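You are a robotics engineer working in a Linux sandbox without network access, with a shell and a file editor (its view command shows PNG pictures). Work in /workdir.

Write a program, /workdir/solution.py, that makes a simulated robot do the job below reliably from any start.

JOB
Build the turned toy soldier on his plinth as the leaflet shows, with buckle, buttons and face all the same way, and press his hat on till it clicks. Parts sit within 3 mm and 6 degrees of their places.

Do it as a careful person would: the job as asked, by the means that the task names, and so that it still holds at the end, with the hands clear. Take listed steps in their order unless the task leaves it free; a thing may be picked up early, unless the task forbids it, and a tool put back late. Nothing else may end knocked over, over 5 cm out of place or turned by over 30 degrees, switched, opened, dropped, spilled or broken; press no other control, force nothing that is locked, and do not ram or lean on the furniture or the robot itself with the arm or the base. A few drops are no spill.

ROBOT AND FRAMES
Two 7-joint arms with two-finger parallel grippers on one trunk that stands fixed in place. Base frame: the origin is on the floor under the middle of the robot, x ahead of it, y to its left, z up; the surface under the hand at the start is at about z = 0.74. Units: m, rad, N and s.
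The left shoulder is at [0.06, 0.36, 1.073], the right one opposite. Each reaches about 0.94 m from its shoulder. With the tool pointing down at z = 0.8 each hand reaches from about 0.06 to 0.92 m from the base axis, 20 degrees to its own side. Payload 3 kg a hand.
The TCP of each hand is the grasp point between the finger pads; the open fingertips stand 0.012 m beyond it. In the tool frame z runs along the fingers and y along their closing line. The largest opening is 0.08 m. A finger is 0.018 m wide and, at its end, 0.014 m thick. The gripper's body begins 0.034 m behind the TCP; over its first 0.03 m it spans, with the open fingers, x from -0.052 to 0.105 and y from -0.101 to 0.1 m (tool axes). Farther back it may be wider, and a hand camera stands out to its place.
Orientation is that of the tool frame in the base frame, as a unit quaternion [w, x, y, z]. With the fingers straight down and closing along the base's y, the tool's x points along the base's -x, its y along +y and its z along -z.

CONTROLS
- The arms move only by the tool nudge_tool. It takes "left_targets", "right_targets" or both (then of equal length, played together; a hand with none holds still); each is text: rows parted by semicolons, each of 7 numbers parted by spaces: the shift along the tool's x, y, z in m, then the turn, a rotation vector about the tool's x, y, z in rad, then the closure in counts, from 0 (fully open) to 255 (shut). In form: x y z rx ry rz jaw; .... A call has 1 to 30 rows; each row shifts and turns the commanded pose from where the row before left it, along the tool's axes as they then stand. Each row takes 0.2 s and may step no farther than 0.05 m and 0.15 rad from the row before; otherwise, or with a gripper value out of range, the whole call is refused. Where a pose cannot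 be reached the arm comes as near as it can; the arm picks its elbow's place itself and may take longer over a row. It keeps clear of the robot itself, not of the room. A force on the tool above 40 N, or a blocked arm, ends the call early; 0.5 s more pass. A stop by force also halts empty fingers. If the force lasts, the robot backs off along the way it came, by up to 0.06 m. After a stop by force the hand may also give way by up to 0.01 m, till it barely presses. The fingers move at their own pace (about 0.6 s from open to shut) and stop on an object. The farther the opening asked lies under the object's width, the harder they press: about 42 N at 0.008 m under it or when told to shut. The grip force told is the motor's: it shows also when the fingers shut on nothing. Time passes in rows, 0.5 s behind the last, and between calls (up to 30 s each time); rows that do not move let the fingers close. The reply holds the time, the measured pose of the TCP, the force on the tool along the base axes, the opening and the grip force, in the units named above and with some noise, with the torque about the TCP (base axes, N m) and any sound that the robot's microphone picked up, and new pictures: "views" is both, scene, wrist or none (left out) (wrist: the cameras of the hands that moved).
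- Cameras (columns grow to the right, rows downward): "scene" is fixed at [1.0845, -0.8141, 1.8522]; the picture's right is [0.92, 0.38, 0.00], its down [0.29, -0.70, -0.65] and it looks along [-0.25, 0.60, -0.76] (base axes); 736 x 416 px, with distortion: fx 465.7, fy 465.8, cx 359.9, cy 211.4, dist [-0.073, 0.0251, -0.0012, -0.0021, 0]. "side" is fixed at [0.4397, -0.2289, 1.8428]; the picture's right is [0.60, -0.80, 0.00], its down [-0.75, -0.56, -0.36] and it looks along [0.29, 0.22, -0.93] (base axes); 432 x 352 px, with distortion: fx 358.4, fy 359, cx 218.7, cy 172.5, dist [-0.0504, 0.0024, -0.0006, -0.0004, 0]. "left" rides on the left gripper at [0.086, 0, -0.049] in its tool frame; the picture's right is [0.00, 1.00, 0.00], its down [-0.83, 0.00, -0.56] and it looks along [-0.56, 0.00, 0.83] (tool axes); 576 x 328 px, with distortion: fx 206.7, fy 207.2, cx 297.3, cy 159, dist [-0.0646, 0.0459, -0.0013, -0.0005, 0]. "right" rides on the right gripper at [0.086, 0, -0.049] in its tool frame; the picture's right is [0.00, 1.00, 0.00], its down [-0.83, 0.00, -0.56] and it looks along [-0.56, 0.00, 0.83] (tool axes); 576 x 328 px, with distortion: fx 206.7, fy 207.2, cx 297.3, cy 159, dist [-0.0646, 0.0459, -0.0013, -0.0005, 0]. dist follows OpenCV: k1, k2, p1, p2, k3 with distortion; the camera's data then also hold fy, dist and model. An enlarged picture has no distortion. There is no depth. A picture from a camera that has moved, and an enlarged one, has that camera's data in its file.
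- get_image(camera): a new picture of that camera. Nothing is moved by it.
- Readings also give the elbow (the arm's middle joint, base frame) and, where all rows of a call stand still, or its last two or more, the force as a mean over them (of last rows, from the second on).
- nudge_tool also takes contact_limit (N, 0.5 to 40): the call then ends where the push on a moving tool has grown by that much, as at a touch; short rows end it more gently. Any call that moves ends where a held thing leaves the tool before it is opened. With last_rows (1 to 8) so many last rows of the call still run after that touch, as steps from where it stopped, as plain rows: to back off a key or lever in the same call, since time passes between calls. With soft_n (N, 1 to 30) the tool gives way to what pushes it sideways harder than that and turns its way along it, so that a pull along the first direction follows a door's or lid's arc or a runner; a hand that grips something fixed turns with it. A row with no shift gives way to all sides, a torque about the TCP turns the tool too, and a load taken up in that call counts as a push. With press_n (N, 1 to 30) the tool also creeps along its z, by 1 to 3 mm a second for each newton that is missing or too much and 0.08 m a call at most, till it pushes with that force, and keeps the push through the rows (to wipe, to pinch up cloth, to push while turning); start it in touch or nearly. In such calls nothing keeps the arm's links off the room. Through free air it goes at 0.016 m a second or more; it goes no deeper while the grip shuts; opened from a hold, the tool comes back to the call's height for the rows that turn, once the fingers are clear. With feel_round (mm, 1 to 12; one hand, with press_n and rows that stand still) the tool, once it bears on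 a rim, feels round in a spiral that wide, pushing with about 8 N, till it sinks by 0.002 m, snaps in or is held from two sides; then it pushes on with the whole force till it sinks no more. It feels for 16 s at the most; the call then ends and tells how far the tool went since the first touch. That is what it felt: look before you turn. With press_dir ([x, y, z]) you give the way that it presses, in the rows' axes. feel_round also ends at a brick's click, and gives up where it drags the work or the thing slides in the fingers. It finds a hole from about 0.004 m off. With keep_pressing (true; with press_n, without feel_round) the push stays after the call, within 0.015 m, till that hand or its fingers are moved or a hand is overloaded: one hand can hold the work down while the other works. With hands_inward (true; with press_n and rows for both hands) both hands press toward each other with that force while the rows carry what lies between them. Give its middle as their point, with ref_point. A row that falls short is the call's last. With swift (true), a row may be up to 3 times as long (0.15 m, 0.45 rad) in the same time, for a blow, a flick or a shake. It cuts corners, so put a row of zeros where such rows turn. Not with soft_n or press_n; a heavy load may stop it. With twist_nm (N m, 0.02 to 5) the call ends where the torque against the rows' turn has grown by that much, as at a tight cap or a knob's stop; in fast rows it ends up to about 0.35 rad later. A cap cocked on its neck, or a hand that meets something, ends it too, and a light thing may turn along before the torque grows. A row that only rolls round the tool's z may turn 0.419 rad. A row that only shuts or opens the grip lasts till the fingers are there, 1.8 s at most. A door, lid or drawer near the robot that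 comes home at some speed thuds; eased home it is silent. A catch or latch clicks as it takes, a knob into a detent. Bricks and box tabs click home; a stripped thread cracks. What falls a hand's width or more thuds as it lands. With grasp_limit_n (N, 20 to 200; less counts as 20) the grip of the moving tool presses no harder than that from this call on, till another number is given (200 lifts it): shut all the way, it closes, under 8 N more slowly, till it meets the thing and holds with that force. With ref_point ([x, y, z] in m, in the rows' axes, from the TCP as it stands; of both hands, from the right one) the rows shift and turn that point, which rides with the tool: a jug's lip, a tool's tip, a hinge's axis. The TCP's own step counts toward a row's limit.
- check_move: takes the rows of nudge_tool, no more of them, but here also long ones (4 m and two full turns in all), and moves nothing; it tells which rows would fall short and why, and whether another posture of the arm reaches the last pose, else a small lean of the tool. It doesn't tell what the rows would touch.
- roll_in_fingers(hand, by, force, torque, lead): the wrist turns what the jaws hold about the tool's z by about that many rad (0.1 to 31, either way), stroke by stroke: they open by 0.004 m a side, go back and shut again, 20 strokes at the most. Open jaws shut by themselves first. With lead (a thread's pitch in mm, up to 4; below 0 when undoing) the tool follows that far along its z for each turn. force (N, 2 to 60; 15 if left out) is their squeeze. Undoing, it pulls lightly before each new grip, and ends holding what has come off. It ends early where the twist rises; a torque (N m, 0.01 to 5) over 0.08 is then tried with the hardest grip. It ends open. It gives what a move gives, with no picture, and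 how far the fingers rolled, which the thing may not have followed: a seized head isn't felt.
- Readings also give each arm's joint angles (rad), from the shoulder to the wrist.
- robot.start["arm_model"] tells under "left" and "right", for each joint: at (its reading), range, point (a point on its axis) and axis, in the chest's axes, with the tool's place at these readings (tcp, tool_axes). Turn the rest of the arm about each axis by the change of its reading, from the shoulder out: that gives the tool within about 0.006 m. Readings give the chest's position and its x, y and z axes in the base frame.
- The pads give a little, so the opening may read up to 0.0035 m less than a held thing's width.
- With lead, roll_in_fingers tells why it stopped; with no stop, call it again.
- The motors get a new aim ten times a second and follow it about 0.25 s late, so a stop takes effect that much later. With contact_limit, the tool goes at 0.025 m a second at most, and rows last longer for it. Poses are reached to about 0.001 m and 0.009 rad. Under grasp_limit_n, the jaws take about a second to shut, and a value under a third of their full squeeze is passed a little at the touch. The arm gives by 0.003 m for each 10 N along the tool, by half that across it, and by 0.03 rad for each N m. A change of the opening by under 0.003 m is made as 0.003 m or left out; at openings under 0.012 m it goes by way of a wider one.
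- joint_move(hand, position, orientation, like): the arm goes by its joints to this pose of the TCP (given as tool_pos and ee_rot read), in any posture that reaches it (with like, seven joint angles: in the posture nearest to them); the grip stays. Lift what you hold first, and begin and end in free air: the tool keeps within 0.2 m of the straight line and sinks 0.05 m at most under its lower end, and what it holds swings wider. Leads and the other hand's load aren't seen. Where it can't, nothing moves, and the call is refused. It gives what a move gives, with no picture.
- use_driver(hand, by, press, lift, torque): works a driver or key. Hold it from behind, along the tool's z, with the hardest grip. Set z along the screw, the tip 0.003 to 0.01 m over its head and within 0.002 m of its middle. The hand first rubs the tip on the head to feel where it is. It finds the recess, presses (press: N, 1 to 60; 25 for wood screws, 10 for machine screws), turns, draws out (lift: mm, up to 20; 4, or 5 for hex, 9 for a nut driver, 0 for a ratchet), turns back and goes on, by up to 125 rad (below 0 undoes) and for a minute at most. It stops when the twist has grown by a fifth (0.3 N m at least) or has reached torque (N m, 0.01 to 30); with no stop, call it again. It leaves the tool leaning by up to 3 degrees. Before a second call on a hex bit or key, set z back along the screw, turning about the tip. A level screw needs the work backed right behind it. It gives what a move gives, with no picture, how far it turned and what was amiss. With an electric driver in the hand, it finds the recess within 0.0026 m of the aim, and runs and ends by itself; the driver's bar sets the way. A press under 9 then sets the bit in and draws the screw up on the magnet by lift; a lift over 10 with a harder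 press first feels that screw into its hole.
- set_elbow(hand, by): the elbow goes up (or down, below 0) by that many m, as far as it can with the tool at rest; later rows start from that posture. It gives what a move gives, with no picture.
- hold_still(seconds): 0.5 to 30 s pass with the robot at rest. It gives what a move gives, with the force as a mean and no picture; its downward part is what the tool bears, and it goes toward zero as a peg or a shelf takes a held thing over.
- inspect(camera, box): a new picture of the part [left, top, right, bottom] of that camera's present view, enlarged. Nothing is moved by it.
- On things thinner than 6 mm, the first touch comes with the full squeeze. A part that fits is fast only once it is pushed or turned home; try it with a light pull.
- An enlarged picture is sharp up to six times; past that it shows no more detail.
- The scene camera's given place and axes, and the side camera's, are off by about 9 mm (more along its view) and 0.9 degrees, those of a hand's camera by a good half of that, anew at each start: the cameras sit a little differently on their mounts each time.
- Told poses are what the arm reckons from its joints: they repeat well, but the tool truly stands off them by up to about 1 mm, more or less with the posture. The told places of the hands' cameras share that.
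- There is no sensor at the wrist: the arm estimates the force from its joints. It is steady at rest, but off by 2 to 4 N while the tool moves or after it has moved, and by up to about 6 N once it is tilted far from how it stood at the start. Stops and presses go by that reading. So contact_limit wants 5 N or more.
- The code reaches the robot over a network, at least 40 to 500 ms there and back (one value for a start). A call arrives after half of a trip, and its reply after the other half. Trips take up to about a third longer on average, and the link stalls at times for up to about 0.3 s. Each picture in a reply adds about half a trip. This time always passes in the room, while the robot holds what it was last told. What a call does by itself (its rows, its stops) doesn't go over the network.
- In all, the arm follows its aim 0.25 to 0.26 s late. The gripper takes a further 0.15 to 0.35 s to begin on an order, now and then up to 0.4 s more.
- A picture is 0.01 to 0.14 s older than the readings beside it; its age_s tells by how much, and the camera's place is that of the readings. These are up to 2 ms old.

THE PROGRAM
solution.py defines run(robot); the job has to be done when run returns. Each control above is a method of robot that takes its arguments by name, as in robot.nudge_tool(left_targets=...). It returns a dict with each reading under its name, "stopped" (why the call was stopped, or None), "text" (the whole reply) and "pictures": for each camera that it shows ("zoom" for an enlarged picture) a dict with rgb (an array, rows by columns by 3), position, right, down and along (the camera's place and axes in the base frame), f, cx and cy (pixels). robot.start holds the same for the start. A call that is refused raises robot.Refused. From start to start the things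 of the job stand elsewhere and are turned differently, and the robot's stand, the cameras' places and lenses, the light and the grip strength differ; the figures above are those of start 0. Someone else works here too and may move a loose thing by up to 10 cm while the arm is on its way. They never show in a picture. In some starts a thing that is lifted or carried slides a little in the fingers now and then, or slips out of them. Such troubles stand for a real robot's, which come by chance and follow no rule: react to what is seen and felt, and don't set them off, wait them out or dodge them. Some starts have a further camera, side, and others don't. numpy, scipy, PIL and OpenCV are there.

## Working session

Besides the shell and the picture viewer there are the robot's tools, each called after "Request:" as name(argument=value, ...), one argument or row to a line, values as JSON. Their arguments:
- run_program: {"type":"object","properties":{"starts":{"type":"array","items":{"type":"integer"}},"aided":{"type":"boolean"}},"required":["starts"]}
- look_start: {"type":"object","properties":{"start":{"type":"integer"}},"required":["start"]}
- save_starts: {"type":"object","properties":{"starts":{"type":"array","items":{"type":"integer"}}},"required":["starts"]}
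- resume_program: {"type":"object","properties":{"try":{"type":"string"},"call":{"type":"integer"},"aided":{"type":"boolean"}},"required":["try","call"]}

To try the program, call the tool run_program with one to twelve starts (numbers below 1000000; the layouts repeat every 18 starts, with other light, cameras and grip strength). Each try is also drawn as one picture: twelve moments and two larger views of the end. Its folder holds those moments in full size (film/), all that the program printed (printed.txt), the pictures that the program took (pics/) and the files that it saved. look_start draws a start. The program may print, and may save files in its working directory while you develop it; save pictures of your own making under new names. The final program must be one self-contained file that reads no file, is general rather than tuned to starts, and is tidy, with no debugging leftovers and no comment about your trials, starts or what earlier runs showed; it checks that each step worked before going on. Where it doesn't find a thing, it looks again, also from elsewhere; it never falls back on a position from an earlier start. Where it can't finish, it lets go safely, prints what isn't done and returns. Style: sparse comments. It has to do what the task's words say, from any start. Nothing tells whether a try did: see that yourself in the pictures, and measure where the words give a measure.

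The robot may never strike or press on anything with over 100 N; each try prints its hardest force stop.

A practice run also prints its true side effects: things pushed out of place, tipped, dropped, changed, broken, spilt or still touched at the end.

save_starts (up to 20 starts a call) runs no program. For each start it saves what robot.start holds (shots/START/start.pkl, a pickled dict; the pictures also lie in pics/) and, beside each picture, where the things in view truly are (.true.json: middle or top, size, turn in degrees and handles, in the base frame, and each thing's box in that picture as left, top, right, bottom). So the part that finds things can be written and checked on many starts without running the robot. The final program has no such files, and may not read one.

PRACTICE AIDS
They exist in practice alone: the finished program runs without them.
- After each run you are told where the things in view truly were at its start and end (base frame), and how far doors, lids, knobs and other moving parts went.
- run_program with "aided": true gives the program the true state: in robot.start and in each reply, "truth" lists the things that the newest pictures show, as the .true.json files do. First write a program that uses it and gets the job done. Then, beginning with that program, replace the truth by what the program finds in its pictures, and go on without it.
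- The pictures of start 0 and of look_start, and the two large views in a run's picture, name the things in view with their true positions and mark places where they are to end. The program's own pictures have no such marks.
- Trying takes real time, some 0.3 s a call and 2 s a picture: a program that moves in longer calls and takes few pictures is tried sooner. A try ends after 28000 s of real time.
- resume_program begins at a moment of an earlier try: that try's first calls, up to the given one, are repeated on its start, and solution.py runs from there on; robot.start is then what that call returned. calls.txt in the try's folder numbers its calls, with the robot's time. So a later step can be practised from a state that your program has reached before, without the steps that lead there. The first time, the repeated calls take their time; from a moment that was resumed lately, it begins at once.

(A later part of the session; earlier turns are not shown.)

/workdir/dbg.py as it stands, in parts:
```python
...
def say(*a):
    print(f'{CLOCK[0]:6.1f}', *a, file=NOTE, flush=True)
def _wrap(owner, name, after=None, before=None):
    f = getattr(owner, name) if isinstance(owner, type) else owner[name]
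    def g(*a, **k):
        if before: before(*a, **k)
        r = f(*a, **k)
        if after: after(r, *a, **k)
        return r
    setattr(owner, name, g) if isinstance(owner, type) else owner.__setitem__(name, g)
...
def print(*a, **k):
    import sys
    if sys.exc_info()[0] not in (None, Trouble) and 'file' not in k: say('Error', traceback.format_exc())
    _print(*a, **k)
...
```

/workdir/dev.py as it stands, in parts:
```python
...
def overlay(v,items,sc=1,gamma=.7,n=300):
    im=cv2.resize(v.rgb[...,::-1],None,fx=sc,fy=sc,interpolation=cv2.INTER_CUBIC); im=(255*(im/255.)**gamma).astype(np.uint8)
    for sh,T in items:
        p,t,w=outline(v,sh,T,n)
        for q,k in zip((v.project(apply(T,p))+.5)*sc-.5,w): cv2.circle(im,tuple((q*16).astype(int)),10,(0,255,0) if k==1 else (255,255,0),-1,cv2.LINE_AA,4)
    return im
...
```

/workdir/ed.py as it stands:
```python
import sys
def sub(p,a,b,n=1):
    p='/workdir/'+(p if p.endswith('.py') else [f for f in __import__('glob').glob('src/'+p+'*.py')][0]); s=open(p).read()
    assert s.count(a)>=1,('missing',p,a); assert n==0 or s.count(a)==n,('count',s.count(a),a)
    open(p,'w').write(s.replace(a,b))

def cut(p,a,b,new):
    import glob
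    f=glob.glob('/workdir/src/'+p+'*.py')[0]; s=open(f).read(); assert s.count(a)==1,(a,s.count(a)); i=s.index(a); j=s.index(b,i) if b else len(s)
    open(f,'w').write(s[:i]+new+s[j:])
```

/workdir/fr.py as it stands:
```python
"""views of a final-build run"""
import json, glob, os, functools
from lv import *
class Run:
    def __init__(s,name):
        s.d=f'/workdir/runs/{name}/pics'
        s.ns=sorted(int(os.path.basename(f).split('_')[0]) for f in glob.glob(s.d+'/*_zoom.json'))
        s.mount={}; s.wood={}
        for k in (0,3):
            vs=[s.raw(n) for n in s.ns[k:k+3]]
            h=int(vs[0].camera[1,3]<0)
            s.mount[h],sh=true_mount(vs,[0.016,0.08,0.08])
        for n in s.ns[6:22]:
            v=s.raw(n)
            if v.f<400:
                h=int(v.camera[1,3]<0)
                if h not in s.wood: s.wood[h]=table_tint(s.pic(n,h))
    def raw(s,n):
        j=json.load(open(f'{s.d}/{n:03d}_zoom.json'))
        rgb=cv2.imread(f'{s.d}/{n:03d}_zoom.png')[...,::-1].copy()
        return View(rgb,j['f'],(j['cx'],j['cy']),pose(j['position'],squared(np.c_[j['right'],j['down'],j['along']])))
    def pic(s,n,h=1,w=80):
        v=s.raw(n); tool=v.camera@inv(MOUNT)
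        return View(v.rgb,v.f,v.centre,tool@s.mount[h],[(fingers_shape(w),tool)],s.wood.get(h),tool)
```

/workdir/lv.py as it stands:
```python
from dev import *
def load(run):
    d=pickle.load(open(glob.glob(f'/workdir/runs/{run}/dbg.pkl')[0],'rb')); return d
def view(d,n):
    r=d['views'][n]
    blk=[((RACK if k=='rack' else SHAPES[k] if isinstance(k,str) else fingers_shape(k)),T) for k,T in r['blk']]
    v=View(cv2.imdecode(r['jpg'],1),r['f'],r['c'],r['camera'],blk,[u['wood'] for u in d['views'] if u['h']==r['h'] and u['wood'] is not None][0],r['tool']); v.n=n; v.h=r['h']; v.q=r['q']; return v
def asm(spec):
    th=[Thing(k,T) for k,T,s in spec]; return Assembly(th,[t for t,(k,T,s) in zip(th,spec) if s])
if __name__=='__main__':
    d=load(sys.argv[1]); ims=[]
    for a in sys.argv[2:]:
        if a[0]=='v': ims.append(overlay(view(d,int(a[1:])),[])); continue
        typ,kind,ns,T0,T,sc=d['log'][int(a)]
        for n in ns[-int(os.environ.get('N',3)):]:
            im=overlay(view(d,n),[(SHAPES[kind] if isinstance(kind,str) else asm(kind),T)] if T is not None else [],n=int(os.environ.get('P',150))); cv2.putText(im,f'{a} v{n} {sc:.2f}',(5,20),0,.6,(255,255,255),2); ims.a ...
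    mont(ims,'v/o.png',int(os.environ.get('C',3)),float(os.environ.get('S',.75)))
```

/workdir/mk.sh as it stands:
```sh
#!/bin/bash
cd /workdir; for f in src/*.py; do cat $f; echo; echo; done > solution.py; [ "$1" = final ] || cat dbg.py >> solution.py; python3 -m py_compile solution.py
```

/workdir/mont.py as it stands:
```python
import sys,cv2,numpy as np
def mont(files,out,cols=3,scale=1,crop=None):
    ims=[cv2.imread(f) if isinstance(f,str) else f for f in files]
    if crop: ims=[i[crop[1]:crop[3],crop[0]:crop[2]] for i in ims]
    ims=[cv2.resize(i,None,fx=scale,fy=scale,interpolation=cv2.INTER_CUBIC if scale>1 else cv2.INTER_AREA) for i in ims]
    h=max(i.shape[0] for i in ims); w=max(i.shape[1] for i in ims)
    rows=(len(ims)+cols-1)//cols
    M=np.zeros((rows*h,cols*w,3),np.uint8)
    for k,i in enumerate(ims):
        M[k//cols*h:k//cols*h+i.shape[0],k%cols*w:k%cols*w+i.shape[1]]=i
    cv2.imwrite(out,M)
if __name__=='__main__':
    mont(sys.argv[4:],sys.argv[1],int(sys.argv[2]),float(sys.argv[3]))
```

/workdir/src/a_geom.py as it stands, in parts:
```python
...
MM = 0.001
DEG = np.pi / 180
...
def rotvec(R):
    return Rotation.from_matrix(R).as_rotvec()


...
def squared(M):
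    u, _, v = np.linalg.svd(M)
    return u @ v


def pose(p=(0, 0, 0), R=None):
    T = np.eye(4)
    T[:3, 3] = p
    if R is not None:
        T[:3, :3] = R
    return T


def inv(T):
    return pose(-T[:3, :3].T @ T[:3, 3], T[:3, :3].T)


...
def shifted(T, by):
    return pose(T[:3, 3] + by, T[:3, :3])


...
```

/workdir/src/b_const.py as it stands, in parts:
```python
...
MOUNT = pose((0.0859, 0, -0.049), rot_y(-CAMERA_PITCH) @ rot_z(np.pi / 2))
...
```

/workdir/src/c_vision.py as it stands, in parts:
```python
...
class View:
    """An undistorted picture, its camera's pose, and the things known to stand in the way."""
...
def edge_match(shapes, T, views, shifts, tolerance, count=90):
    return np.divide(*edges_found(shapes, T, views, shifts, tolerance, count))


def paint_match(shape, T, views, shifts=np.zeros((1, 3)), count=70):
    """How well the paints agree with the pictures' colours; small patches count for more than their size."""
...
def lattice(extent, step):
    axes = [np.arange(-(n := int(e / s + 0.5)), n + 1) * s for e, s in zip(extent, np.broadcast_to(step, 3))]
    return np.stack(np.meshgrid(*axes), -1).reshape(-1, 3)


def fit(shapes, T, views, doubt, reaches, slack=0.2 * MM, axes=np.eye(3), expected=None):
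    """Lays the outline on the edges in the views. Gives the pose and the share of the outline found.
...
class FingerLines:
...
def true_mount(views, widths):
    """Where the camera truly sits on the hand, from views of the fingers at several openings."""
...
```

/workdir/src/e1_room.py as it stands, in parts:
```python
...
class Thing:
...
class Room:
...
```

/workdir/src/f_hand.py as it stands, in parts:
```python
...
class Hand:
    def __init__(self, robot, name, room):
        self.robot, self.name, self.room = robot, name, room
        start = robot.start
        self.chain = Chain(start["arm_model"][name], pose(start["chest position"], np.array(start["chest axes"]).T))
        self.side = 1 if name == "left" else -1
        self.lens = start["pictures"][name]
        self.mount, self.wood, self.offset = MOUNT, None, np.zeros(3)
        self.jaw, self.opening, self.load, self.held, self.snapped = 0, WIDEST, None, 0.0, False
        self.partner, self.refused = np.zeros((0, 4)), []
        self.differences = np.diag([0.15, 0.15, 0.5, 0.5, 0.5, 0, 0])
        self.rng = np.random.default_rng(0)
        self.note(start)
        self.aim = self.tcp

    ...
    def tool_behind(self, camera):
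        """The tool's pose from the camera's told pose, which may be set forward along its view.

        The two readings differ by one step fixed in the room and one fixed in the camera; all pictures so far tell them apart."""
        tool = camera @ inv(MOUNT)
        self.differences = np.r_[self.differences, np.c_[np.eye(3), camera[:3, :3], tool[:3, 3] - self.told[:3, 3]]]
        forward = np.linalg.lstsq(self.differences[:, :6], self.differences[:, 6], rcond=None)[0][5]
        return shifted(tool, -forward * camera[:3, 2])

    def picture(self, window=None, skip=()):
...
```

View /workdir/v/o.png

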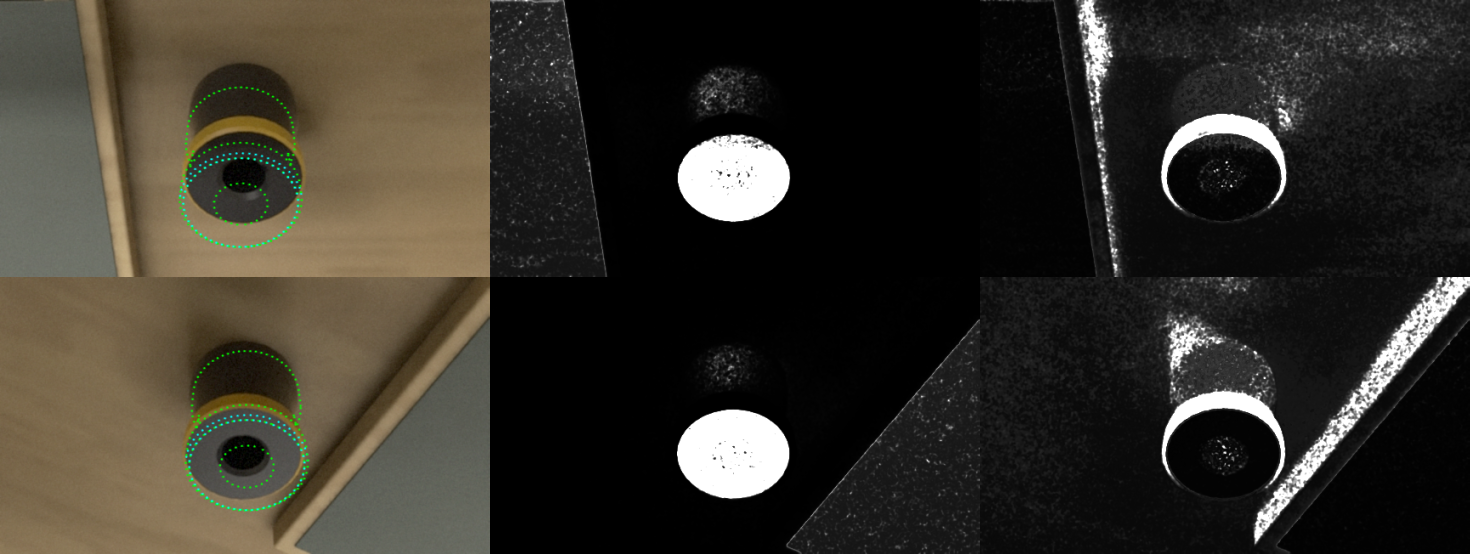

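```bash
cd /workdir && cat > t186b.py <<'EOF'
from fr import *
np.set_printoptions(precision=2)
for name in ['053_start%d'%s for s in (178,179,180,182,183,184,185,186,187,188,206)]:
    r=Run(name)
    o=[]
    for k in (0,3):
        vs=[r.raw(n) for n in r.ns[k:k+3]]
        m,sh=true_mount(vs,[0.016,0.08,0.08]); d=inv(MOUNT)@m
        o.append(f'{d[:3,3]*1000} {rotvec(d[:3,:3])/DEG} {sh:.2f} bright {vs[0].rgb.mean():.0f}')
    print(name,' | '.join(o))
r=Run('053_start186')
vs=[r.raw(n) for n in r.ns[0:3]]
m,sh=true_mount(vs,[0.016,0.08,0.08])
ims=[]
for v,w in zip(vs,[0.016,0.08,0.08]):
    u=View(v.rgb,v.f,v.centre,m); ims.append(overlay(u,[(FingerLines(w),np.eye(4))]))
mont(ims,'v/o.png',3,.85)
EOF
python3 t186b.py; cat runs/053_start186/pics/155_zoom.json
```

```text
053_start178 [-0.64  2.83  7.14] [-0.19  0.42 -0.27] 0.80 bright 89 | [-0.33  2.79  2.37] [-0.26 -0.33 -0.03] 0.81 bright 82
053_start179 [ -0.23   0.79 -12.65] [-0.08 -0.03 -0.06] 0.96 bright 109 | [ -1.59  -2.59 -12.59] [ 0.27 -0.51  0.25] 0.80 bright 88
053_start180 [-0.3   1.88 -7.37] [-0.09 -0.51  0.11] 0.79 bright 80 | [-0.95 -0.25 -3.57] [-0.2   0.11  0.35] 0.92 bright 66
053_start182 [0.08 3.54 0.19] [-0.01 -0.01  0.52] 0.78 bright 86 | [ 4.18 -1.41 12.9 ] [-0.78  0.25  0.34] 0.90 bright 66
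053_start183 [-3.08 -1.17 -4.82] [-0.32 -0.07 -0.21] 0.81 bright 80 | [-0.83  0.44 -2.32] [-0.74  0.39  0.25] 0.95 bright 77
053_start184 [ 1.59 -0.96 12.37] [ 0.05  0.29 -0.11] 0.82 bright 79 | [-1.44 -4.72 -9.33] [-0.22  0.11 -0.05] 0.90 bright 83
053_start185 [ 0.6  -1.82 -2.75] [-0.65 -0.24  0.47] 0.94 bright 73 | [-1.25  0.99 -3.05] [-0.75  0.04  0.28] 0.78 bright 74
053_start186 [5.26 6.14 2.71] [-0.29 -0.33  0.36] 0.95 bright 82 | [  6.29  -3.16 -11.46] [-0.26 -0.07 -0.19] 0.80 bright 77
053_start187 [ 1.51 -0.22  6.25] [-0.12  0.25 -0.11] 0.82 bright 90 | [  2.61  -3.09 -10.96] [ 0.04 -0.1   0.16] 0.81 bright 89
053_start188 [-5.75 -1.91  6.74] [-0.89  0.43 -0.32] 0.79 bright 79 | [-2.7   2.67 -7.07] [-0.88 -0.51 -0.81] 0.96 bright 85
053_start206 [-2.77  0.86  7.62] [-0.48  0.36  0.44] 0.97 bright 107 | [ 2.92 -2.56 10.96] [-0.44  0.38 -0.22] 0.94 bright 133
{"position": [0.5474, 0.3515, 0.8744], "right": [0.003, 1.0, 0.0014], "down": [0.8203, -0.0033, 0.5719], "along": [0.5719, -0.0005, -0.8203], "f": 837.8, "cx": 281.0, "cy": 170.7, "age_s": 0.099}
```

View /workdir/v/o.png

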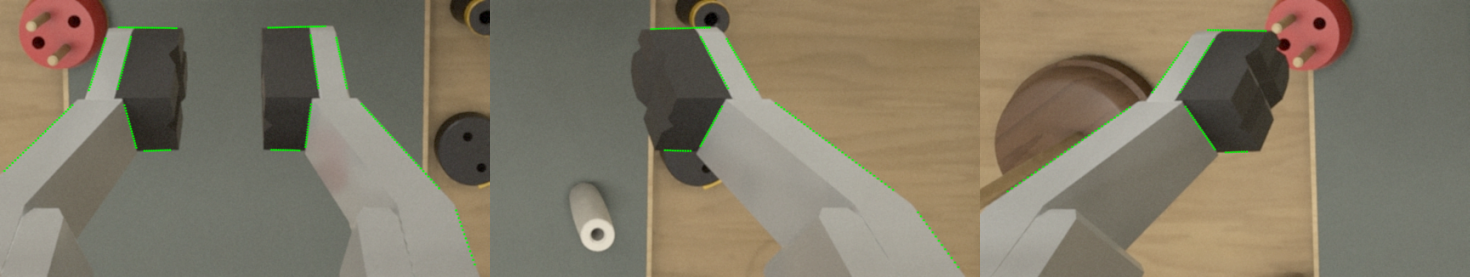

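```bash
cd /workdir && cat > t186c.py <<'EOF'
from fr import *
np.set_printoptions(precision=2)
r=Run('053_start186')
th=Thing('boot',pose((0.645,0.356,0.74)))
for n in (121,126,155,160,189,193,290,294,301,307):
    v=r.pic(n,0)
    sh=lattice((0.012,0.012,0),0.001)
    T=shifted(th.T,sh[edge_match([th.shape],th.T,[v],sh,0.8*MM,200).argmax()])
    T1,share=fit([th.shape],T,[v],[0.01,0.01,0.00005,0.001,0.001,0.1],np.array([2,1.2,1,0.6,0.4])*MM,0.02*MM)
    T2,share2=fit([th.shape],T1,[v],[0.01,0.01,0.01,0.001,0.001,0.1],np.array([2,1.2,1,0.6,0.4])*MM,0.02*MM)
    print(n,'along',v.camera[:3,2],'on table',T1[:3,3]*1000,round(share,2),'free',T2[:3,3]*1000,round(share2,2),'paint',paint_match(th.shape,T2,[v],count=200))
EOF
python3 t186c.py
```

```text
121 along [-0.3  -0.5  -0.81] on table [645.23 359.96 739.99] 0.81 free [644.84 359.3  738.67] 0.85 paint [0.6]
126 along [ 0.5   0.28 -0.82] on table [639.94 354.43 739.99] 0.36 free [641.11 355.14 737.87] 0.81 paint [0.56]
155 along [ 0.58 -0.01 -0.82] on table [639.55 356.71 739.99] 0.56 free [640.63 356.69 738.31] 0.81 paint [0.57]
160 along [-0.5  -0.28 -0.82] on table [647.05 359.07 739.99] 0.69 free [646.12 358.57 738.53] 0.84 paint [0.59]
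189 along [ 0.57 -0.   -0.82] on table [639.34 356.55 739.99] 0.63 free [640.26 356.55 738.5 ] 0.79 paint [0.57]
193 along [-0.5  -0.28 -0.82] on table [647.02 359.05 739.99] 0.62 free [645.98 358.45 738.27] 0.85 paint [0.56]
290 along [ 0.58 -0.01 -0.82] on table [639.39 356.58 739.99] 0.42 free [640.64 356.61 738.01] 0.81 paint [0.58]
294 along [-0.51 -0.29 -0.81] on table [646.55 358.75 739.99] 0.69 free [645.71 358.28 738.64] 0.84 paint [0.58]
301 along [-0.08  0.06 -1.  ] on table [641.36 359.36 740.01] 0.96 free [641.45 359.32 741.22] 0.97 paint [0.92]
307 along [-0.08  0.06 -0.99] on table [641.74 359.4  740.  ] 0.55 free [641.6  359.48 741.24] 0.86 paint [0.84]
```

```bash
cd /workdir && cat > t186d.py <<'EOF'
from fr import *
np.set_printoptions(precision=2)
r=Run('053_start186')
def go(kind,p,ns):
  th=Thing(kind,pose(p))
  for n in ns:
    v=r.pic(n,0)
    sh=lattice((0.012,0.012,0),0.001)
    T=shifted(th.T,sh[edge_match([th.shape],th.T,[v],sh,0.8*MM,200).argmax()])
    T1,share=fit([th.shape],T,[v],[0.01,0.01,0.00005,0.001,0.001,0.1],np.array([2,1.2,1,0.6,0.4])*MM,0.02*MM)
    T2,share2=fit([th.shape],T1,[v],[0.01,0.01,0.01,0.001,0.001,0.1],np.array([2,1.2,1,0.6,0.4])*MM,0.02*MM)
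    print(kind,n,'along',v.camera[:3,2],'dist %.3f'%np.linalg.norm(v.camera[:3,3]-th.middle),'off in camera',(T2[:3,3]-p)@v.camera[:3,:3]*1000,round(share2,2))
go('boot',np.array((0.645,0.356,0.74)),(121,126,155,160,301,307))
go('leg',np.array((0.859,0.244,0.749)),(345,350,354,363))
go('leg',np.array((0.774,0.28,0.749)),(399,403,407,414))
go('brim',np.array((0.743,0.359,0.744)),(497,))
EOF
python3 t186d.py; cat t_depth.py | head -40
```

```text
boot 121 along [-0.3  -0.5  -0.81] dist 0.152 off in camera [-1.81 -3.02 -0.51] 0.85
boot 126 along [ 0.5   0.28 -0.82] dist 0.153 off in camera [ 1.16 -4.35 -0.45] 0.81
boot 155 along [ 0.58 -0.01 -0.82] dist 0.153 off in camera [ 0.64 -4.56 -1.14] 0.81
boot 160 along [-0.5  -0.28 -0.82] dist 0.153 off in camera [-1.67 -2.69 -0.08] 0.84
boot 301 along [-0.08  0.06 -1.  ] dist 0.136 off in camera [-0.68 -4.91 -0.75] 0.97
boot 307 along [-0.08  0.06 -0.99] dist 0.105 off in camera [-0.47 -4.95 -0.73] 0.86
leg 345 along [-0.01 -0.58 -0.82] dist 0.155 off in camera [-1.01 -3.66 -1.18] 0.71
leg 350 along [ 0.69  0.39 -0.61] dist 0.156 off in camera [ 1.11 -3.52 -0.98] 0.66
leg 354 along [ 0.63  0.31 -0.72] dist 0.129 off in camera [ 0.79 -3.76 -0.93] 0.74
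leg 363 along [ 0.63  0.31 -0.72] dist 0.098 off in camera [ 0.78 -4.09 -3.23] 0.15
leg 399 along [-0.01 -0.58 -0.82] dist 0.154 off in camera [-1.14 -3.78 -0.97] 0.75
leg 403 along [ 0.29  0.49 -0.82] dist 0.155 off in camera [ 0.7  -3.43 -0.32] 0.72
leg 407 along [ 0.29  0.52 -0.8 ] dist 0.129 off in camera [ 0.91 -3.3  -0.62] 0.76
leg 414 along [ 0.29  0.49 -0.82] dist 0.097 off in camera [ 0.77 -3.31 -0.77] 0.79
brim 497 along [ 0.29  0.5  -0.82] dist 0.161 off in camera [-0.14 -4.01 -0.47] 0.3
from lv import *
from multiprocessing import Pool
def one(f):
    run=f.split('/')[-2]; d=load(run); out={'left':[],'right':[]}
    for typ,kind,ns,T0,T,sc in d['log']:
        if typ=='pin' and len(ns)>=2 and sc>.4 and kind in ('skirt','chest','yoke','head','hat','brim','belt'):
            for n in ns:
                v=view(d,n); sh=SHAPES[kind]
                U,s=fit([sh],T,[v],[.01,.01,.01,.01,.01,.03],np.array([1.5,1,.6,.4])*MM,.01*MM)
                if s>.6: out[v.h].append((apply(U,sh.middle)-apply(T,sh.middle))@v.camera[:3,:3]*1e3)
    rows=[]
    for h,m in zip(out,d['mounts']):
        if out[h]: rows.append((run,h,(inv(MOUNT)@m)[:3,3]*1e3,rotvec((inv(MOUNT)@m)[:3,:3])/DEG,np.median(out[h],0),np.std(out[h],0)[2],len(out[h])))
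    return rows
if __name__=='__main__':
    with Pool(2) as p: rows=sum(p.map(one,sorted(glob.glob('/workdir/runs/03[23]_start*/dbg.pkl'))),[])
    for r in sorted(rows,key=lambda r:r[2][2]): print(r[0],r[1][0],r[2].round(1),r[3].round(2),'err',r[4].round(2),round(r[5],1),r[6])
```

Request:
save_starts(
  starts=[178,179,180,181,182,183,184,185,186,187,188,206],
)

```text
shots/178: start.pkl, pics/000_scene.true.json, pics/000_right.true.json, pics/000_left.true.json, pics/000_side.true.json
shots/179: start.pkl, pics/000_scene.true.json, pics/000_right.true.json, pics/000_left.true.json, pics/000_side.true.json
shots/180: start.pkl, pics/000_scene.true.json, pics/000_right.true.json, pics/000_left.true.json, pics/000_side.true.json
shots/181: start.pkl, pics/000_scene.true.json, pics/000_right.true.json, pics/000_left.true.json, pics/000_side.true.json
shots/182: start.pkl, pics/000_scene.true.json, pics/000_right.true.json, pics/000_left.true.json, pics/000_side.true.json
shots/183: start.pkl, pics/000_scene.true.json, pics/000_right.true.json, pics/000_left.true.json, pics/000_side.true.json
shots/184: start.pkl, pics/000_scene.true.json, pics/000_right.true.json, pics/000_left.true.json, pics/000_side.true.json
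shots/185: start.pkl, pics/000_scene.true.json, pics/000_right.true.json, pics/000_left.true.json, pics/000_side.true.json
shots/186: start.pkl, pics/000_scene.true.json, pics/000_right.true.json, pics/000_left.true.json, pics/000_side.true.json
shots/187: start.pkl, pics/000_scene.true.json, pics/000_right.true.json, pics/000_left.true.json, pics/000_side.true.json
shots/188: start.pkl, pics/000_scene.true.json, pics/000_right.true.json, pics/000_left.true.json, pics/000_side.true.json
shots/206: start.pkl, pics/000_scene.true.json, pics/000_right.true.json, pics/000_left.true.json, pics/000_side.true.json
```

```bash
cd /workdir && cat > /tmp/t.py <<'EOF'
import sys; sys.path.insert(0,'/workdir')
from dev import *
for s in sorted(map(int,os.listdir('shots'))):
    if not os.path.exists(f'shots/{s}/start.pkl'): continue
    st=pickle.load(open(f'shots/{s}/start.pkl','rb')); o=[]; big=0
    for h in ('left','right'):
        w,x,y,z=st[h+'_ee_rot']; told=pose(st[h+'_tool_pos'],Rotation.from_quat([x,y,z,w]).as_matrix())
        c=st['pictures'][h]; cam=pose(c['position'],squared(np.c_[c['right'],c['down'],c['along']]))
        d=inv(told@MOUNT)@cam; o.append(f'{d[:3,3]*1000} {rotvec(d[:3,:3])/DEG}'); big=max(big,np.linalg.norm(d[:3,3]))
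    if s>=178 and s<300 or big>0.0025: print(s,' | '.join(o))
EOF
python3 /tmp/t.py
```

```text
8 [-0.5   0.18  0.81] [ 0.   -0.09  0.01] | [0.9  0.16 3.5 ] [ 0.02 -0.11  0.01]
133 [-0.4  -0.75 -0.15] [ 0.08 -0.01  0.01] | [-0.52 -0.06  5.41] [0.03 0.   0.08]
178 [-1.03 -0.84 -0.  ] [ 0.09 -0.05  0.06] | [-0.83  0.63  0.31] [ 0.12 -0.08  0.01]
179 [-0.17  0.1   3.58] [-0.06  0.07 -0.06] | [ 0.8  -0.22 -0.03] [-0.06 -0.    0.02]
180 [ 0.7  -0.25  0.19] [-0.04 -0.01  0.07] | [-0.3  -1.02 -0.45] [-0.06  0.03  0.03]
181 [-0.3  -0.42  0.08] [ 0.01 -0.02 -0.01] | [-0.17  0.58  0.39] [-0.01 -0.05 -0.07]
182 [-0.77 -0.61  0.19] [ 0.08  0.03 -0.06] | [-0.5   0.71  0.73] [ 0.05  0.03 -0.06]
183 [ 0.9  -0.61  0.19] [ 0.03 -0.01  0.03] | [-0.17 -0.89 -0.64] [ 0.07  0.08 -0.04]
184 [ 0.83 -0.47  0.16] [-0.05  0.05  0.  ] | [-0.1  -0.71 -0.73] [-0.09 -0.05  0.05]
185 [-0.7   0.16  0.83] [ 0.11  0.02 -0.05] | [1.   0.36 0.36] [ 0.1   0.03 -0.06]
186 [ 0.32 -4.16  0.07] [ 0.11 -0.05 -0.02] | [-0.7  -0.24 -0.53] [ 0.11 -0.06  0.05]
187 [ 0.7  -0.97  0.18] [ 0.08  0.18 -0.04] | [-0.8  -0.68 -0.43] [ 0.14  0.1  -0.04]
188 [ 0.73 -0.67 -0.09] [0.14 0.01 0.04] | [-0.5  -0.5  -0.34] [ 0.07 -0.03  0.07]
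206 [ 0.6  -0.25  0.19] [-0.04  0.   -0.07] | [-0.05 -0.73 -0.53] [-0.01  0.04 -0.08]
5068 [-0.97 -0.69  0.13] [ 0.02  0.05 -0.08] | [-0.23  0.75  2.45] [ 0.05  0.01 -0.03]
5075 [-0.6  -1.17  5.98] [ 0.04 -0.04 -0.05] | [-1.1   0.54  1.34] [ 0.02 -0.02 -0.04]
```

```bash
cd /workdir && cat dbg.py | head -90; ls -d runs/*/dbg.pkl | sed 's/_start.*//' | sort | uniq -c; cat > /tmp/t.py <<'EOF'
import sys; sys.path.insert(0,'/workdir')
from dev import *
D=[]
for s in sorted(map(int,os.listdir('shots'))):
    if not os.path.exists(f'shots/{s}/start.pkl'): continue
    st=pickle.load(open(f'shots/{s}/start.pkl','rb'))
    for h in ('left','right'):
        w,x,y,z=st[h+'_ee_rot']; told=pose(st[h+'_tool_pos'],Rotation.from_quat([x,y,z,w]).as_matrix())
        c=st['pictures'][h]; cam=pose(c['position'],squared(np.c_[c['right'],c['down'],c['along']]))
        D.append(((cam@inv(MOUNT))[:3,3]-told[:3,3])*1000)
D=np.array(D); print(len(D),'median',np.median(D,0),'abs pct',np.percentile(abs(D),[50,90,97],axis=0),np.percentile(np.hypot(D[:,0],D[:,1]),[3,10,50,90,97]))
print(D[abs(D[:,2])>0.45])
EOF
python3 /tmp/t.py
```

```text
# ================= development only
import pickle, time, traceback
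np.set_printoptions(precision=1, suppress=True, linewidth=200)
ALL = []; LOG = []; VIEWS = []; NOTE = open('log.txt', 'w'); CLOCK = [0.0]
def say(*a):
    print(f'{CLOCK[0]:6.1f}', *a, file=NOTE, flush=True)
def _wrap(owner, name, after=None, before=None):
    f = getattr(owner, name) if isinstance(owner, type) else owner[name]
    def g(*a, **k):
        if before: before(*a, **k)
        r = f(*a, **k)
        if after: after(r, *a, **k)
        return r
    setattr(owner, name, g) if isinstance(owner, type) else owner.__setitem__(name, g)
def _blk(v):
    out = []
    for sh, T in v.blockers:
        n = [k for k, s in SHAPES.items() if s is sh] or (['rack'] if sh is RACK else [round(2e3 * (abs(sh.solids[0].frame[1, 3]) - 0.007))])
        out.append((n[0], T))
    return out
def _pic(v, h, *a, **k):
    v.n = len(VIEWS); ALL[:] = ALL[-6:] + [v]; VIEWS.append(dict(jpg=cv2.imencode('.png', v.rgb)[1], f=v.f, c=v.centre, camera=v.camera, tool=v.tool, wood=v.wood, blk=_blk(v), h=h.name, q=h.q, t=CLOCK[0]))
_wrap(Hand, 'picture', _pic)
def _note(h, reply):
    h.force = np.array(reply[h.name + '_wrist_force']); CLOCK[0] = reply['clock']; r = reply['stopped']
    if r: say('  STOP', h.name, r[:90])
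    for line in reply['text'].splitlines():
        if any(w in line.lower() for w in ('click', 'thud', 'sound', 'heard', 'short')) and CLOCK[0] > 0: say('  TEXT', line[:200])
_wrap(Hand, 'note', before=_note)
def _delta(T, T0, axes=np.eye(3)): return f'd {axes.T @ (T[:3,3]-T0[:3,3])*1e3} r {axes.T @ rotvec(T[:3,:3]@T0[:3,:3].T)/DEG}'
def _meas(r, th, views, doubt, slack=0, axes=np.eye(3), *a):
    ns = [getattr(v, 'n', None) or [u.n for u in ALL if u.rgb is v.rgb][0] for v in views]
    LOG.append(('measure', th.kind if th.kind in KINDS else th.shape.spec, ns, th.T, r[0], r[1]))
    m = pose(th.shape.middle)
    say('  measure', len(LOG) - 1, th.kind, ns, f'{r[1]:.2f}', _delta(r[0] @ m, (th.T if th.kind in KINDS else np.eye(4)) @ m, axes))
QUIET = [0]
_wrap(globals(), 'measure', lambda *a, **k: QUIET[0] or _meas(*a, **k))
def _held(r, th, view, usual):
    QUIET[0] = 0; LOG.append(('held', th.kind, [view.n], th.T, r[0], r[1])); m = pose(th.shape.middle)
    say('  held', len(LOG) - 1, th.kind, [view.n], f'{r[1]:.2f}', _delta(r[0] @ m, th.T @ m, view.tool[:3, :3]))
_wrap(globals(), 'measure_held', _held, lambda *a: QUIET.__setitem__(0, 1))
class Spy:
    def __init__(self, robot): self.robot = robot
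    def __getattr__(self, n): return getattr(self.robot, n)
    def joint_move(self, **k):
        h = [h for h in JOB[0].hands if h.name == k['hand']][0]; q0 = h.q
        try: r = self.robot.joint_move(**k)
        except self.robot.Refused as e:
            say('REFUSED', str(e)[:100], k['hand'], q0.round(2).tolist(), np.round(k['like'], 2).tolist(), np.round(k['position'], 3).tolist()); raise
        q = np.array(r[k['hand'] + '_joint angles'])
        if abs(q - k['like']).max() > .12 or r['stopped']: say('  ASTRAY', k['hand'], q0.round(2).tolist(), np.round(k['like'], 2).tolist(), q.round(2).tolist(), r[k['hand'] + '_tool_pos'])
        return r
def _route(r, h, goal): len(r) > 1 and say('  route', len(r), f'{time.process_time() - CPU[0]:.1f}s', bool(h.load), [(T[:3, 3] * 1e3).round().tolist() for T in h.chain.forward(np.r_[[h.q], r])[0]])
CPU = [0]
_wrap(Hand, 'route', _route, lambda *a: CPU.__setitem__(0, time.process_time()))
_print = print
def print(*a, **k):
    import sys
    if sys.exc_info()[0] not in (None, Trouble) and 'file' not in k: say('Error', traceback.format_exc())
    _print(*a, **k)
def _pin(r, th, views, *a):
    LOG.append(('pin', th.kind, [v.n for v in views], th.T, r.T, r.score))
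    say('  pin', len(LOG) - 1, th.kind, [v.n for v in views], f'{r.score:.2f}', *((r.middle * 1e3, f'tilt {angle_between(r.T[:3,2],UP)/DEG:.1f} yaw {heading(r.T[:3,0])/DEG:.1f}') if r.T is not None else ()))
_wrap(globals(), 'pin_down', _pin)
def _glide(r, h, *goals, **k):
    if 'contact_limit' in k or 'press_n' in k :
        say('  glide', k or '', 'tcp', h.tcp[:3, 3] * 1e3, 'miss', _delta(h.tcp, goals[-1]), 'F', h.force, f'w {h.width*1e3:.1f}')
_wrap(Hand, 'glide', _glide)
def _home(r, h, goal, point=np.zeros(3)): say('  homed', (apply(h.tcp, point) - apply(goal, point)) * 1e3, 'F', h.force)
_wrap(Hand, 'home_in', _home)
def _plan(r, h, th, *a):
    say('PLAN', h.name, th.kind, None if r is None else f'cost {r.cost:.2f} rough {r.rough} w {r.grips.width*1e3:.0f} open {r.opening*1e3:.0f} toolz {(th.T@r.take)[:3,2].round(2).tolist()} -> {(r.end@r.grip)[:3,2].round(2).tolist()} end {r.end[:3,3]*1e3}')
_wrap(globals(), 'plan_step', _plan); _wrap(globals(), 'plan_shift', _plan)
for _n in [n for n in vars(Job) if not n.startswith('_') and n not in ('use', 'built', 'loose', 'seat', 'shift_stack', 'stack', 'nearest_hand', 'builder', 'over_seat', 'close_in', 'lift', 'keep_to', 'locate_stack', 'check_hold', 'build', 'height', 'lower')]:
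    _wrap(Job, _n, before=lambda *a, _n=_n, **k: say(_n, *[x.kind for x in a if hasattr(x, 'kind')]))
def _stock(r, job, *a):
    say('  wall', job.room.wall, *[f'\n      {t.kind} {t.score:.2f} {t.middle*1e3} tilt {angle_between(t.T[:3,2],UP)/DEG:.0f}' for t in job.room.things if not t.built or t.kind == 'plinth'])
_wrap(Job, 'take_stock', _stock)
JOB = []
def _asm(r, a, things, shown): a.spec = [(t.kind, t.T.copy(), t in shown) for t in things]
_wrap(Assembly, '__init__', _asm)
_wrap(globals(), 'seat_error', lambda r, th, seat: say(f'  seat error {th.kind} {r[0]*1e3:.1f} {r[1]*1e3:.1f} {r[2]/DEG:.1f}') if r[0] < .02 else 0)
_wrap(globals(), 'plan_onward', lambda r, h, *a: say('ONWARD', r and (r.cost, r.end[:3, 3] * 1e3)))
def _open(r, h, w, **k): say(f'  open {w*1e3:.0f} -> {h.width*1e3:.1f}') if w < .079 else 0
_wrap(Hand, 'open_to', _open)
_wrap(Job, '__init__', lambda r, j, robot: JOB.append(j))
def _trouble(self, *a):
    say('TROUBLE', *a); Exception.__init__(self, *a)
      1 runs/013
      1 runs/014
      2 runs/015
      4 runs/016
      8 runs/017
      6 runs/019
      8 runs/020
      6 runs/021
      1 runs/023
      1 runs/025
      8 runs/026
      2 runs/027
      1 runs/029
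      1 runs/030
     10 runs/031
     10 runs/032
     10 runs/033
      2 runs/038
     10 runs/044
      1 runs/047
      2 runs/048
      4 runs/051
306 median [-0.12 -0.17 -0.34] abs pct [[0.6  0.61 0.34]
 [1.12 1.03 0.78]
 [1.32 1.23 0.94]] [0.53 0.65 0.95 1.3  1.59]
[[-1.15 -0.05 -0.82]
 [-0.5  -0.94 -0.61]
 [-1.01 -0.66 -0.79]
 [-0.87  0.4  -0.59]
 [ 0.48 -0.79 -1.93]
 [-0.22 -1.03 -1.01]
 [ 0.6  -0.64 -0.57]
 [ 2.08  0.73 -2.83]
 [ 0.01 -0.74 -0.56]
 [ 0.66  0.56 -0.48]
 [-0.12 -0.61 -0.73]
 [ 0.2   0.9  -0.51]
 [ 0.25 -0.68 -0.52]
 [-0.73  0.55 -0.53]
 [-0.05 -0.52 -0.48]
 [-0.66 -0.44 -1.01]
 [-0.48 -1.09 -0.93]
 [-0.22 -0.56 -0.83]
 [ 0.38  0.53 -0.73]
 [ 0.34 -0.53 -0.81]
 [-0.58 -0.36 -0.74]
 [-0.74 -0.72 -0.5 ]
 [ 0.49 -0.07 -0.59]
 [-0.05  1.15 -0.46]
 [ 0.15  1.14 -0.66]
 [-0.85  0.22 -0.48]
 [-0.85  0.88 -0.69]
 [ 0.6   0.41 -0.77]
 [ 0.9   0.68 -0.5 ]
 [ 0.66 -0.38 -0.65]
 [ 2.97 -0.59 -4.55]
 [-0.18  0.98 -0.56]
 [ 0.87 -0.29 -0.58]
 [-0.78 -1.16 -0.61]
 [ 2.16 -0.02 -2.8 ]
 [-0.47 -0.67 -0.62]
 [-0.43  0.86 -0.55]
 [ 0.5  -0.63 -0.77]
 [-3.5   0.26 -2.57]
 [-0.76  1.   -0.81]
 [-0.72  0.71 -0.51]
 [ 0.58  0.23 -0.53]
 [-0.16 -0.89 -0.83]
 [-0.03 -1.08 -0.85]
 [-1.35 -0.38 -0.79]
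 [ 1.07 -0.17 -0.75]
 [-0.56 -0.85 -0.91]
 [-0.08  0.78 -0.63]
 [ 0.65 -0.63 -0.68]
 [-0.32 -0.72 -0.53]
 [ 0.19  0.94 -0.89]
 [ 0.39 -0.95 -0.62]
 [-0.44 -0.71 -0.77]
 [ 0.6  -0.29 -0.8 ]
 [-1.26 -0.27 -0.6 ]
 [-0.94  0.34 -0.47]
 [ 0.62 -1.12 -0.73]
 [ 0.06  0.95 -0.76]
 [ 0.23  0.8  -0.53]
 [-0.31 -0.86 -0.49]
 [ 0.27 -0.62 -0.73]
 [ 0.54 -0.37 -0.7 ]
 [ 0.47 -0.91 -0.48]
 [ 0.02  0.62 -0.64]
 [-0.74  0.1  -0.48]
 [-0.8   0.38 -0.71]
 [ 1.    0.16 -0.78]
 [-0.58  0.96 -0.54]
 [-1.01 -0.18 -0.59]
 [-1.23  0.17 -0.63]
 [ 0.04  0.48 -0.58]
 [-1.14  0.14 -0.65]
 [-0.84 -0.99 -0.67]
 [ 0.56 -0.83 -0.76]
 [-1.11  0.04 -0.51]
 [-1.13 -0.84 -0.94]
 [-0.65  0.52 -0.49]
 [-0.7   0.39 -0.67]
 [ 0.75  0.3  -0.59]
 [ 0.7  -0.12 -0.58]
 [ 0.49 -0.41 -0.8 ]
 [ 0.51  0.04 -0.76]
 [-1.05  0.15 -0.59]
 [-0.18  0.64 -0.73]
 [-0.77 -0.18 -0.63]
 [-1.17  0.32 -0.89]
 [-0.34  0.8  -0.66]
 [-1.    0.18 -0.75]
 [-0.24 -0.7  -0.47]
 [-0.17  0.58 -0.52]
 [-1.3  -0.05 -0.48]
 [-1.15  0.65 -0.79]
 [-0.49 -0.88 -0.46]
 [-1.28 -0.28 -0.54]
 [-0.52 -0.84 -0.53]
 [ 1.96 -0.2  -1.67]
 [-0.77  0.09 -0.62]
 [-0.6   0.1  -0.57]
 [-1.12 -1.   -0.74]
 [ 0.17  0.79 -0.46]
 [-0.05 -0.98 -0.58]
 [ 2.36 -0.62 -5.66]
 [ 1.18 -1.1  -0.83]
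 [ 0.54 -0.47 -0.71]
 [ 0.12  0.83 -0.64]
 [ 0.17  0.5  -0.72]
 [-0.74  0.41 -0.54]
 [ 0.24 -0.67 -0.81]
 [-0.67 -0.56 -0.64]
 [ 0.81 -0.38 -0.73]
 [-0.63 -0.92 -0.85]
 [-1.04 -0.78 -0.88]
 [ 0.64  0.63 -0.51]
 [-0.78 -0.75 -0.73]
 [ 0.42 -0.7  -0.74]
 [-1.12 -0.66 -0.91]
 [-1.1   0.34 -0.78]
 [ 0.55 -0.71 -0.59]
 [-0.   -0.74 -0.81]]
```

```bash
cd /workdir && cat > /tmp/e.py <<'EOF'
from ed import *
sub('f_', """which may be set forward along its view.""", """which may be set off from its usual place on the hand.""")
sub('f_', """        forward = np.linalg.lstsq(self.differences[:, :6], self.differences[:, 6], rcond=None)[0][5]
        return shifted(tool, -forward * camera[:3, 2])
""", """        step = np.linalg.lstsq(self.differences[:, :6], self.differences[:, 6], rcond=None)[0][3:]
        return shifted(tool, -camera[:3, :3] @ step)
""")
sub('f_', "np.diag([0.15, 0.15, 0.5, 0.5, 0.5, 0, 0])", "np.diag([0.15, 0.15, 0.3, 0.3, 0.3, 0, 0])")
EOF
python3 - < /tmp/e.py; sed -n '90,200p' dbg.py; cat >> dbg.py <<'EOF'
def _behind(r, h, camera):
    x = np.linalg.lstsq(h.differences[:, :6], h.differences[:, 6], rcond=None)[0]
    np.save(f'diff_{h.name}.npy', h.differences); say('  STEP', h.name, (x * 1e3).round(2).tolist())
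_wrap(Hand, 'tool_behind', _behind)
EOF
./mk.sh && cat > /tmp/t.py <<'EOF'
import sys; sys.path.insert(0,'/workdir')
from dev import *
class R: pass
r=R(); r.start=pickle.load(open('shots/186/start.pkl','rb'))
h=Hand(r,'left',Room()); c=r.start['pictures']['left']; cam=pose(c['position'],squared(np.c_[c['right'],c['down'],c['along']]))
for k in range(3): print((h.tool_behind(cam)-h.told)[:3,3]*1000)
EOF
python3 /tmp/t.py
```

```text
    say('TROUBLE', *a); Exception.__init__(self, *a)
Trouble.__init__ = _trouble
_run = run
def run(robot):
    t0 = time.time(); c0 = time.process_time()
    try:
        _run(Spy(robot))
    except Exception:
        say(traceback.format_exc()); print(traceback.format_exc()[-300:])
    finally:
        print(f'done {JOB[0].done} clock {CLOCK[0]:.0f} real {time.time()-t0:.0f} cpu {time.process_time()-c0:.0f} views {len(VIEWS)}')
        pickle.dump(dict(log=LOG, views=VIEWS, things=[(t.kind, t.T, t.built, t.berth) for t in JOB[0].room.things], mounts=[h.mount for h in JOB[0].hands]), open('dbg.pkl', 'wb'))
_wrap(globals(), 'measure_spin', lambda r, th, v: (QUIET.__setitem__(0, 0), LOG.append(('spin', th.kind, [[u.n for u in ALL if u.rgb is v[0].rgb][0]], th.T, th.T @ pose(R=rot_z(r[0])), r[1])), say(f'  spin {len(LOG) - 1} {th.kind} {r[0]/DEG:.1f} share {r[1]:.2f} yaw {heading(th.T[:3,0])/DEG + r[0]/DEG:.1f}')), lambda *a: QUIET.__setitem__(0, 1))
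_wrap(Job, 'face_error', lambda r, *a: say(f'  FACE {r/DEG:.1f}'))
_wrap(globals(), 'refitted', lambda r, th, v: say(f'  refit {th.kind} {len(v)} {r.score:.2f}', _delta(r.T, th.T)) if len(v) < 6 else 0)
_wrap(globals(), 'front_shows', lambda r, th, v: say(f'  front {th.kind} {len(v)} {r}', [round(evidence(th.kind, th.T @ pose(R=rot_z(a)), v)) for a in (0, np.pi)]))
[-3.54  0.21 -0.64]
[-3.54  0.21 -0.62]
[-3.54  0.21 -0.61]
```

Request:
run_program(
  starts=[186,179],
)

```text
start 186: the program ran to its end; ended at 1626 s after 1108 calls; force stops 0; side effects: none; picture: runs/055_start186/film.png
truly, at the start (base frame, m): dowelled plinth middle [0.73, -0.081, 0.787], turned 126.0 degrees; boot middle [0.577, 0.147, 0.751], turned 94.0 degrees; trouser leg middle [0.774, 0.28, 0.766], turned 35.0 degrees; boot middle [0.645, 0.356, 0.753], turned -74.0 degrees; trouser leg middle [0.859, 0.244, 0.766], turned 1.0 degrees; coat skirt middle [0.652, 0.083, 0.768], turned -60.0 degrees; belt middle [0.743, 0.359, 0.744], turned 114.0 degrees; buttoned chest middle [0.862, 0.057, 0.77], turned -111.0 degrees; shoulder yoke middle [0.869, 0.341, 0.758], turned 94.0 degrees; arm middle [0.785, -0.256, 0.758], turned -150.0 degrees; arm middle [0.873, -0.246, 0.758], turned -178.0 degrees; painted head middle [0.686, -0.314, 0.774], turned -88.0 degrees; hat brim middle [0.683, -0.437, 0.759], turned -86.0 degrees; plume middle [0.709, -0.511, 0.759], turned -72.0 degrees; tall hat middle [0.755, -0.395, 0.766], turned 136.0 degrees; soldier body board middle [0.74, 0.203, 0.744], turned -90.0 degrees
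truly, at the end (base frame, m): dowelled plinth middle [0.729, -0.082, 0.787], turned 126.0 degrees; boot middle [0.737, -0.092, 0.775], turned -177.0 degrees; trouser leg middle [0.721, -0.071, 0.805], turned -62.0 degrees; boot middle [0.721, -0.071, 0.775], turned 118.0 degrees; trouser leg middle [0.737, -0.093, 0.805], turned -61.0 degrees; coat skirt middle [0.729, -0.082, 0.841], turned -54.0 degrees; belt middle [0.728, -0.083, 0.844], turned -53.0 degrees; buttoned chest middle [0.729, -0.083, 0.874], turned -53.0 degrees; shoulder yoke middle [0.729, -0.083, 0.902], turned 127.0 degrees; arm middle [0.751, -0.112, 0.876], turned -177.0 degrees; arm middle [0.708, -0.054, 0.876], turned 72.0 degrees; painted head middle [0.73, -0.084, 0.925], turned -52.0 degrees; hat brim middle [0.73, -0.084, 0.936], turned 1.0 degrees; plume middle [0.729, -0.083, 0.98], turned 0.0 degrees; tall hat middle [0.73, -0.084, 0.956], turned 162.0 degrees
Looking again: the boot is not where it was
Looking again: stopped in row 5 (left hand): the force on the tool changed by as much as was asked; the commanded pose now lies on the row's line, as far along as the tool got
Looking again: stopped in row 3 (left hand): the force on the tool changed by as much as was asked; the commanded pose now lies on the row's line, as far along as the tool got
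Looking again: stopped in row 5 (left hand): the force on the tool changed by as much as was asked; the commanded pose now lies on the row's line, as far along as the tool got
Looking again: stopped in row 4 (left hand): the force on the tool changed by as much as was asked; the commanded pose now lies on the row's line, as far along as the tool got
Looking again: stopped in row 5 (left hand): the force on the tool changed by as much as was asked; the commanded pose now lies on the row's line, as far along as the tool got
Looking again: stopped in row 5 (left hand): the force on the tool changed by as much as was asked; the commanded pose now lies on the row's line, as far along as the tool got
Looking again: stopped in row 5 (left hand): the force on the tool changed by as much as was asked; the commanded pose now lies on the row's line, as far along as the tool got
done 14 clock 1626 real 1970 cpu 333 views 312

start 179: the program ran to its end; ended at 1317 s after 917 calls; force stops 0; side effects: none; picture: runs/055_start179/film.png
truly, at the start (base frame, m): dowelled plinth middle [0.715, 0.008, 0.787], turned 101.0 degrees; boot middle [0.58, 0.307, 0.753], turned 98.0 degrees; trouser leg middle [0.842, 0.505, 0.757], turned -32.0 degrees; boot middle [0.72, 0.445, 0.762], turned -128.0 degrees; trouser leg middle [0.828, 0.416, 0.766], turned -92.0 degrees; coat skirt middle [0.741, 0.294, 0.768], turned 55.0 degrees; belt middle [0.645, 0.497, 0.749], turned -152.0 degrees; buttoned chest middle [0.83, 0.246, 0.774], turned -141.0 degrees; shoulder yoke middle [0.861, 0.364, 0.76], turned 5.0 degrees; arm middle [0.809, -0.168, 0.758], turned -31.0 degrees; arm middle [0.819, -0.109, 0.758], turned -78.0 degrees; painted head middle [0.577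, -0.328, 0.765], turned -128.0 degrees; hat brim middle [0.682, -0.321, 0.759], turned -88.0 degrees; plume middle [0.721, -0.256, 0.768], turned 166.0 degrees; tall hat middle [0.791, -0.357, 0.766], turned -117.0 degrees; soldier head board middle [0.754, -0.234, 0.758], turned -88.0 degrees
truly, at the end (base frame, m): dowelled plinth middle [0.714, 0.009, 0.787], turned 102.0 degrees; boot middle [0.717, -0.004, 0.775], turned -10.0 degrees; trouser leg middle [0.711, 0.023, 0.805], turned -147.0 degrees; boot middle [0.711, 0.022, 0.775], turned 14.0 degrees; trouser leg middle [0.717, -0.004, 0.805], turned -80.0 degrees; coat skirt middle [0.714, 0.009, 0.841], turned 102.0 degrees; belt middle [0.714, 0.01, 0.844], turned -78.0 degrees; buttoned chest middle [0.714, 0.01, 0.874], turned -78.0 degrees; shoulder yoke middle [0.714, 0.01, 0.902], turned -79.0 degrees; arm middle [0.72, -0.026, 0.876], turned -143.0 degrees; arm middle [0.707, 0.046, 0.876], turned -42.0 degrees; painted head middle [0.714, 0.01, 0.925], turned -79.0 degrees; hat brim middle [0.714, 0.01, 0.936], turned -90.0 degrees; plume middle [0.714, 0.009, 0.98], turned -168.0 degrees; tall hat middle [0.714, 0.01, 0.956], turned -80.0 degrees
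Looking again: the boot has moved
Looking again: the arm has moved
Looking again: the part has slipped out of the fingers
done 14 clock 1317 real 1667 cpu 234 views 243
```

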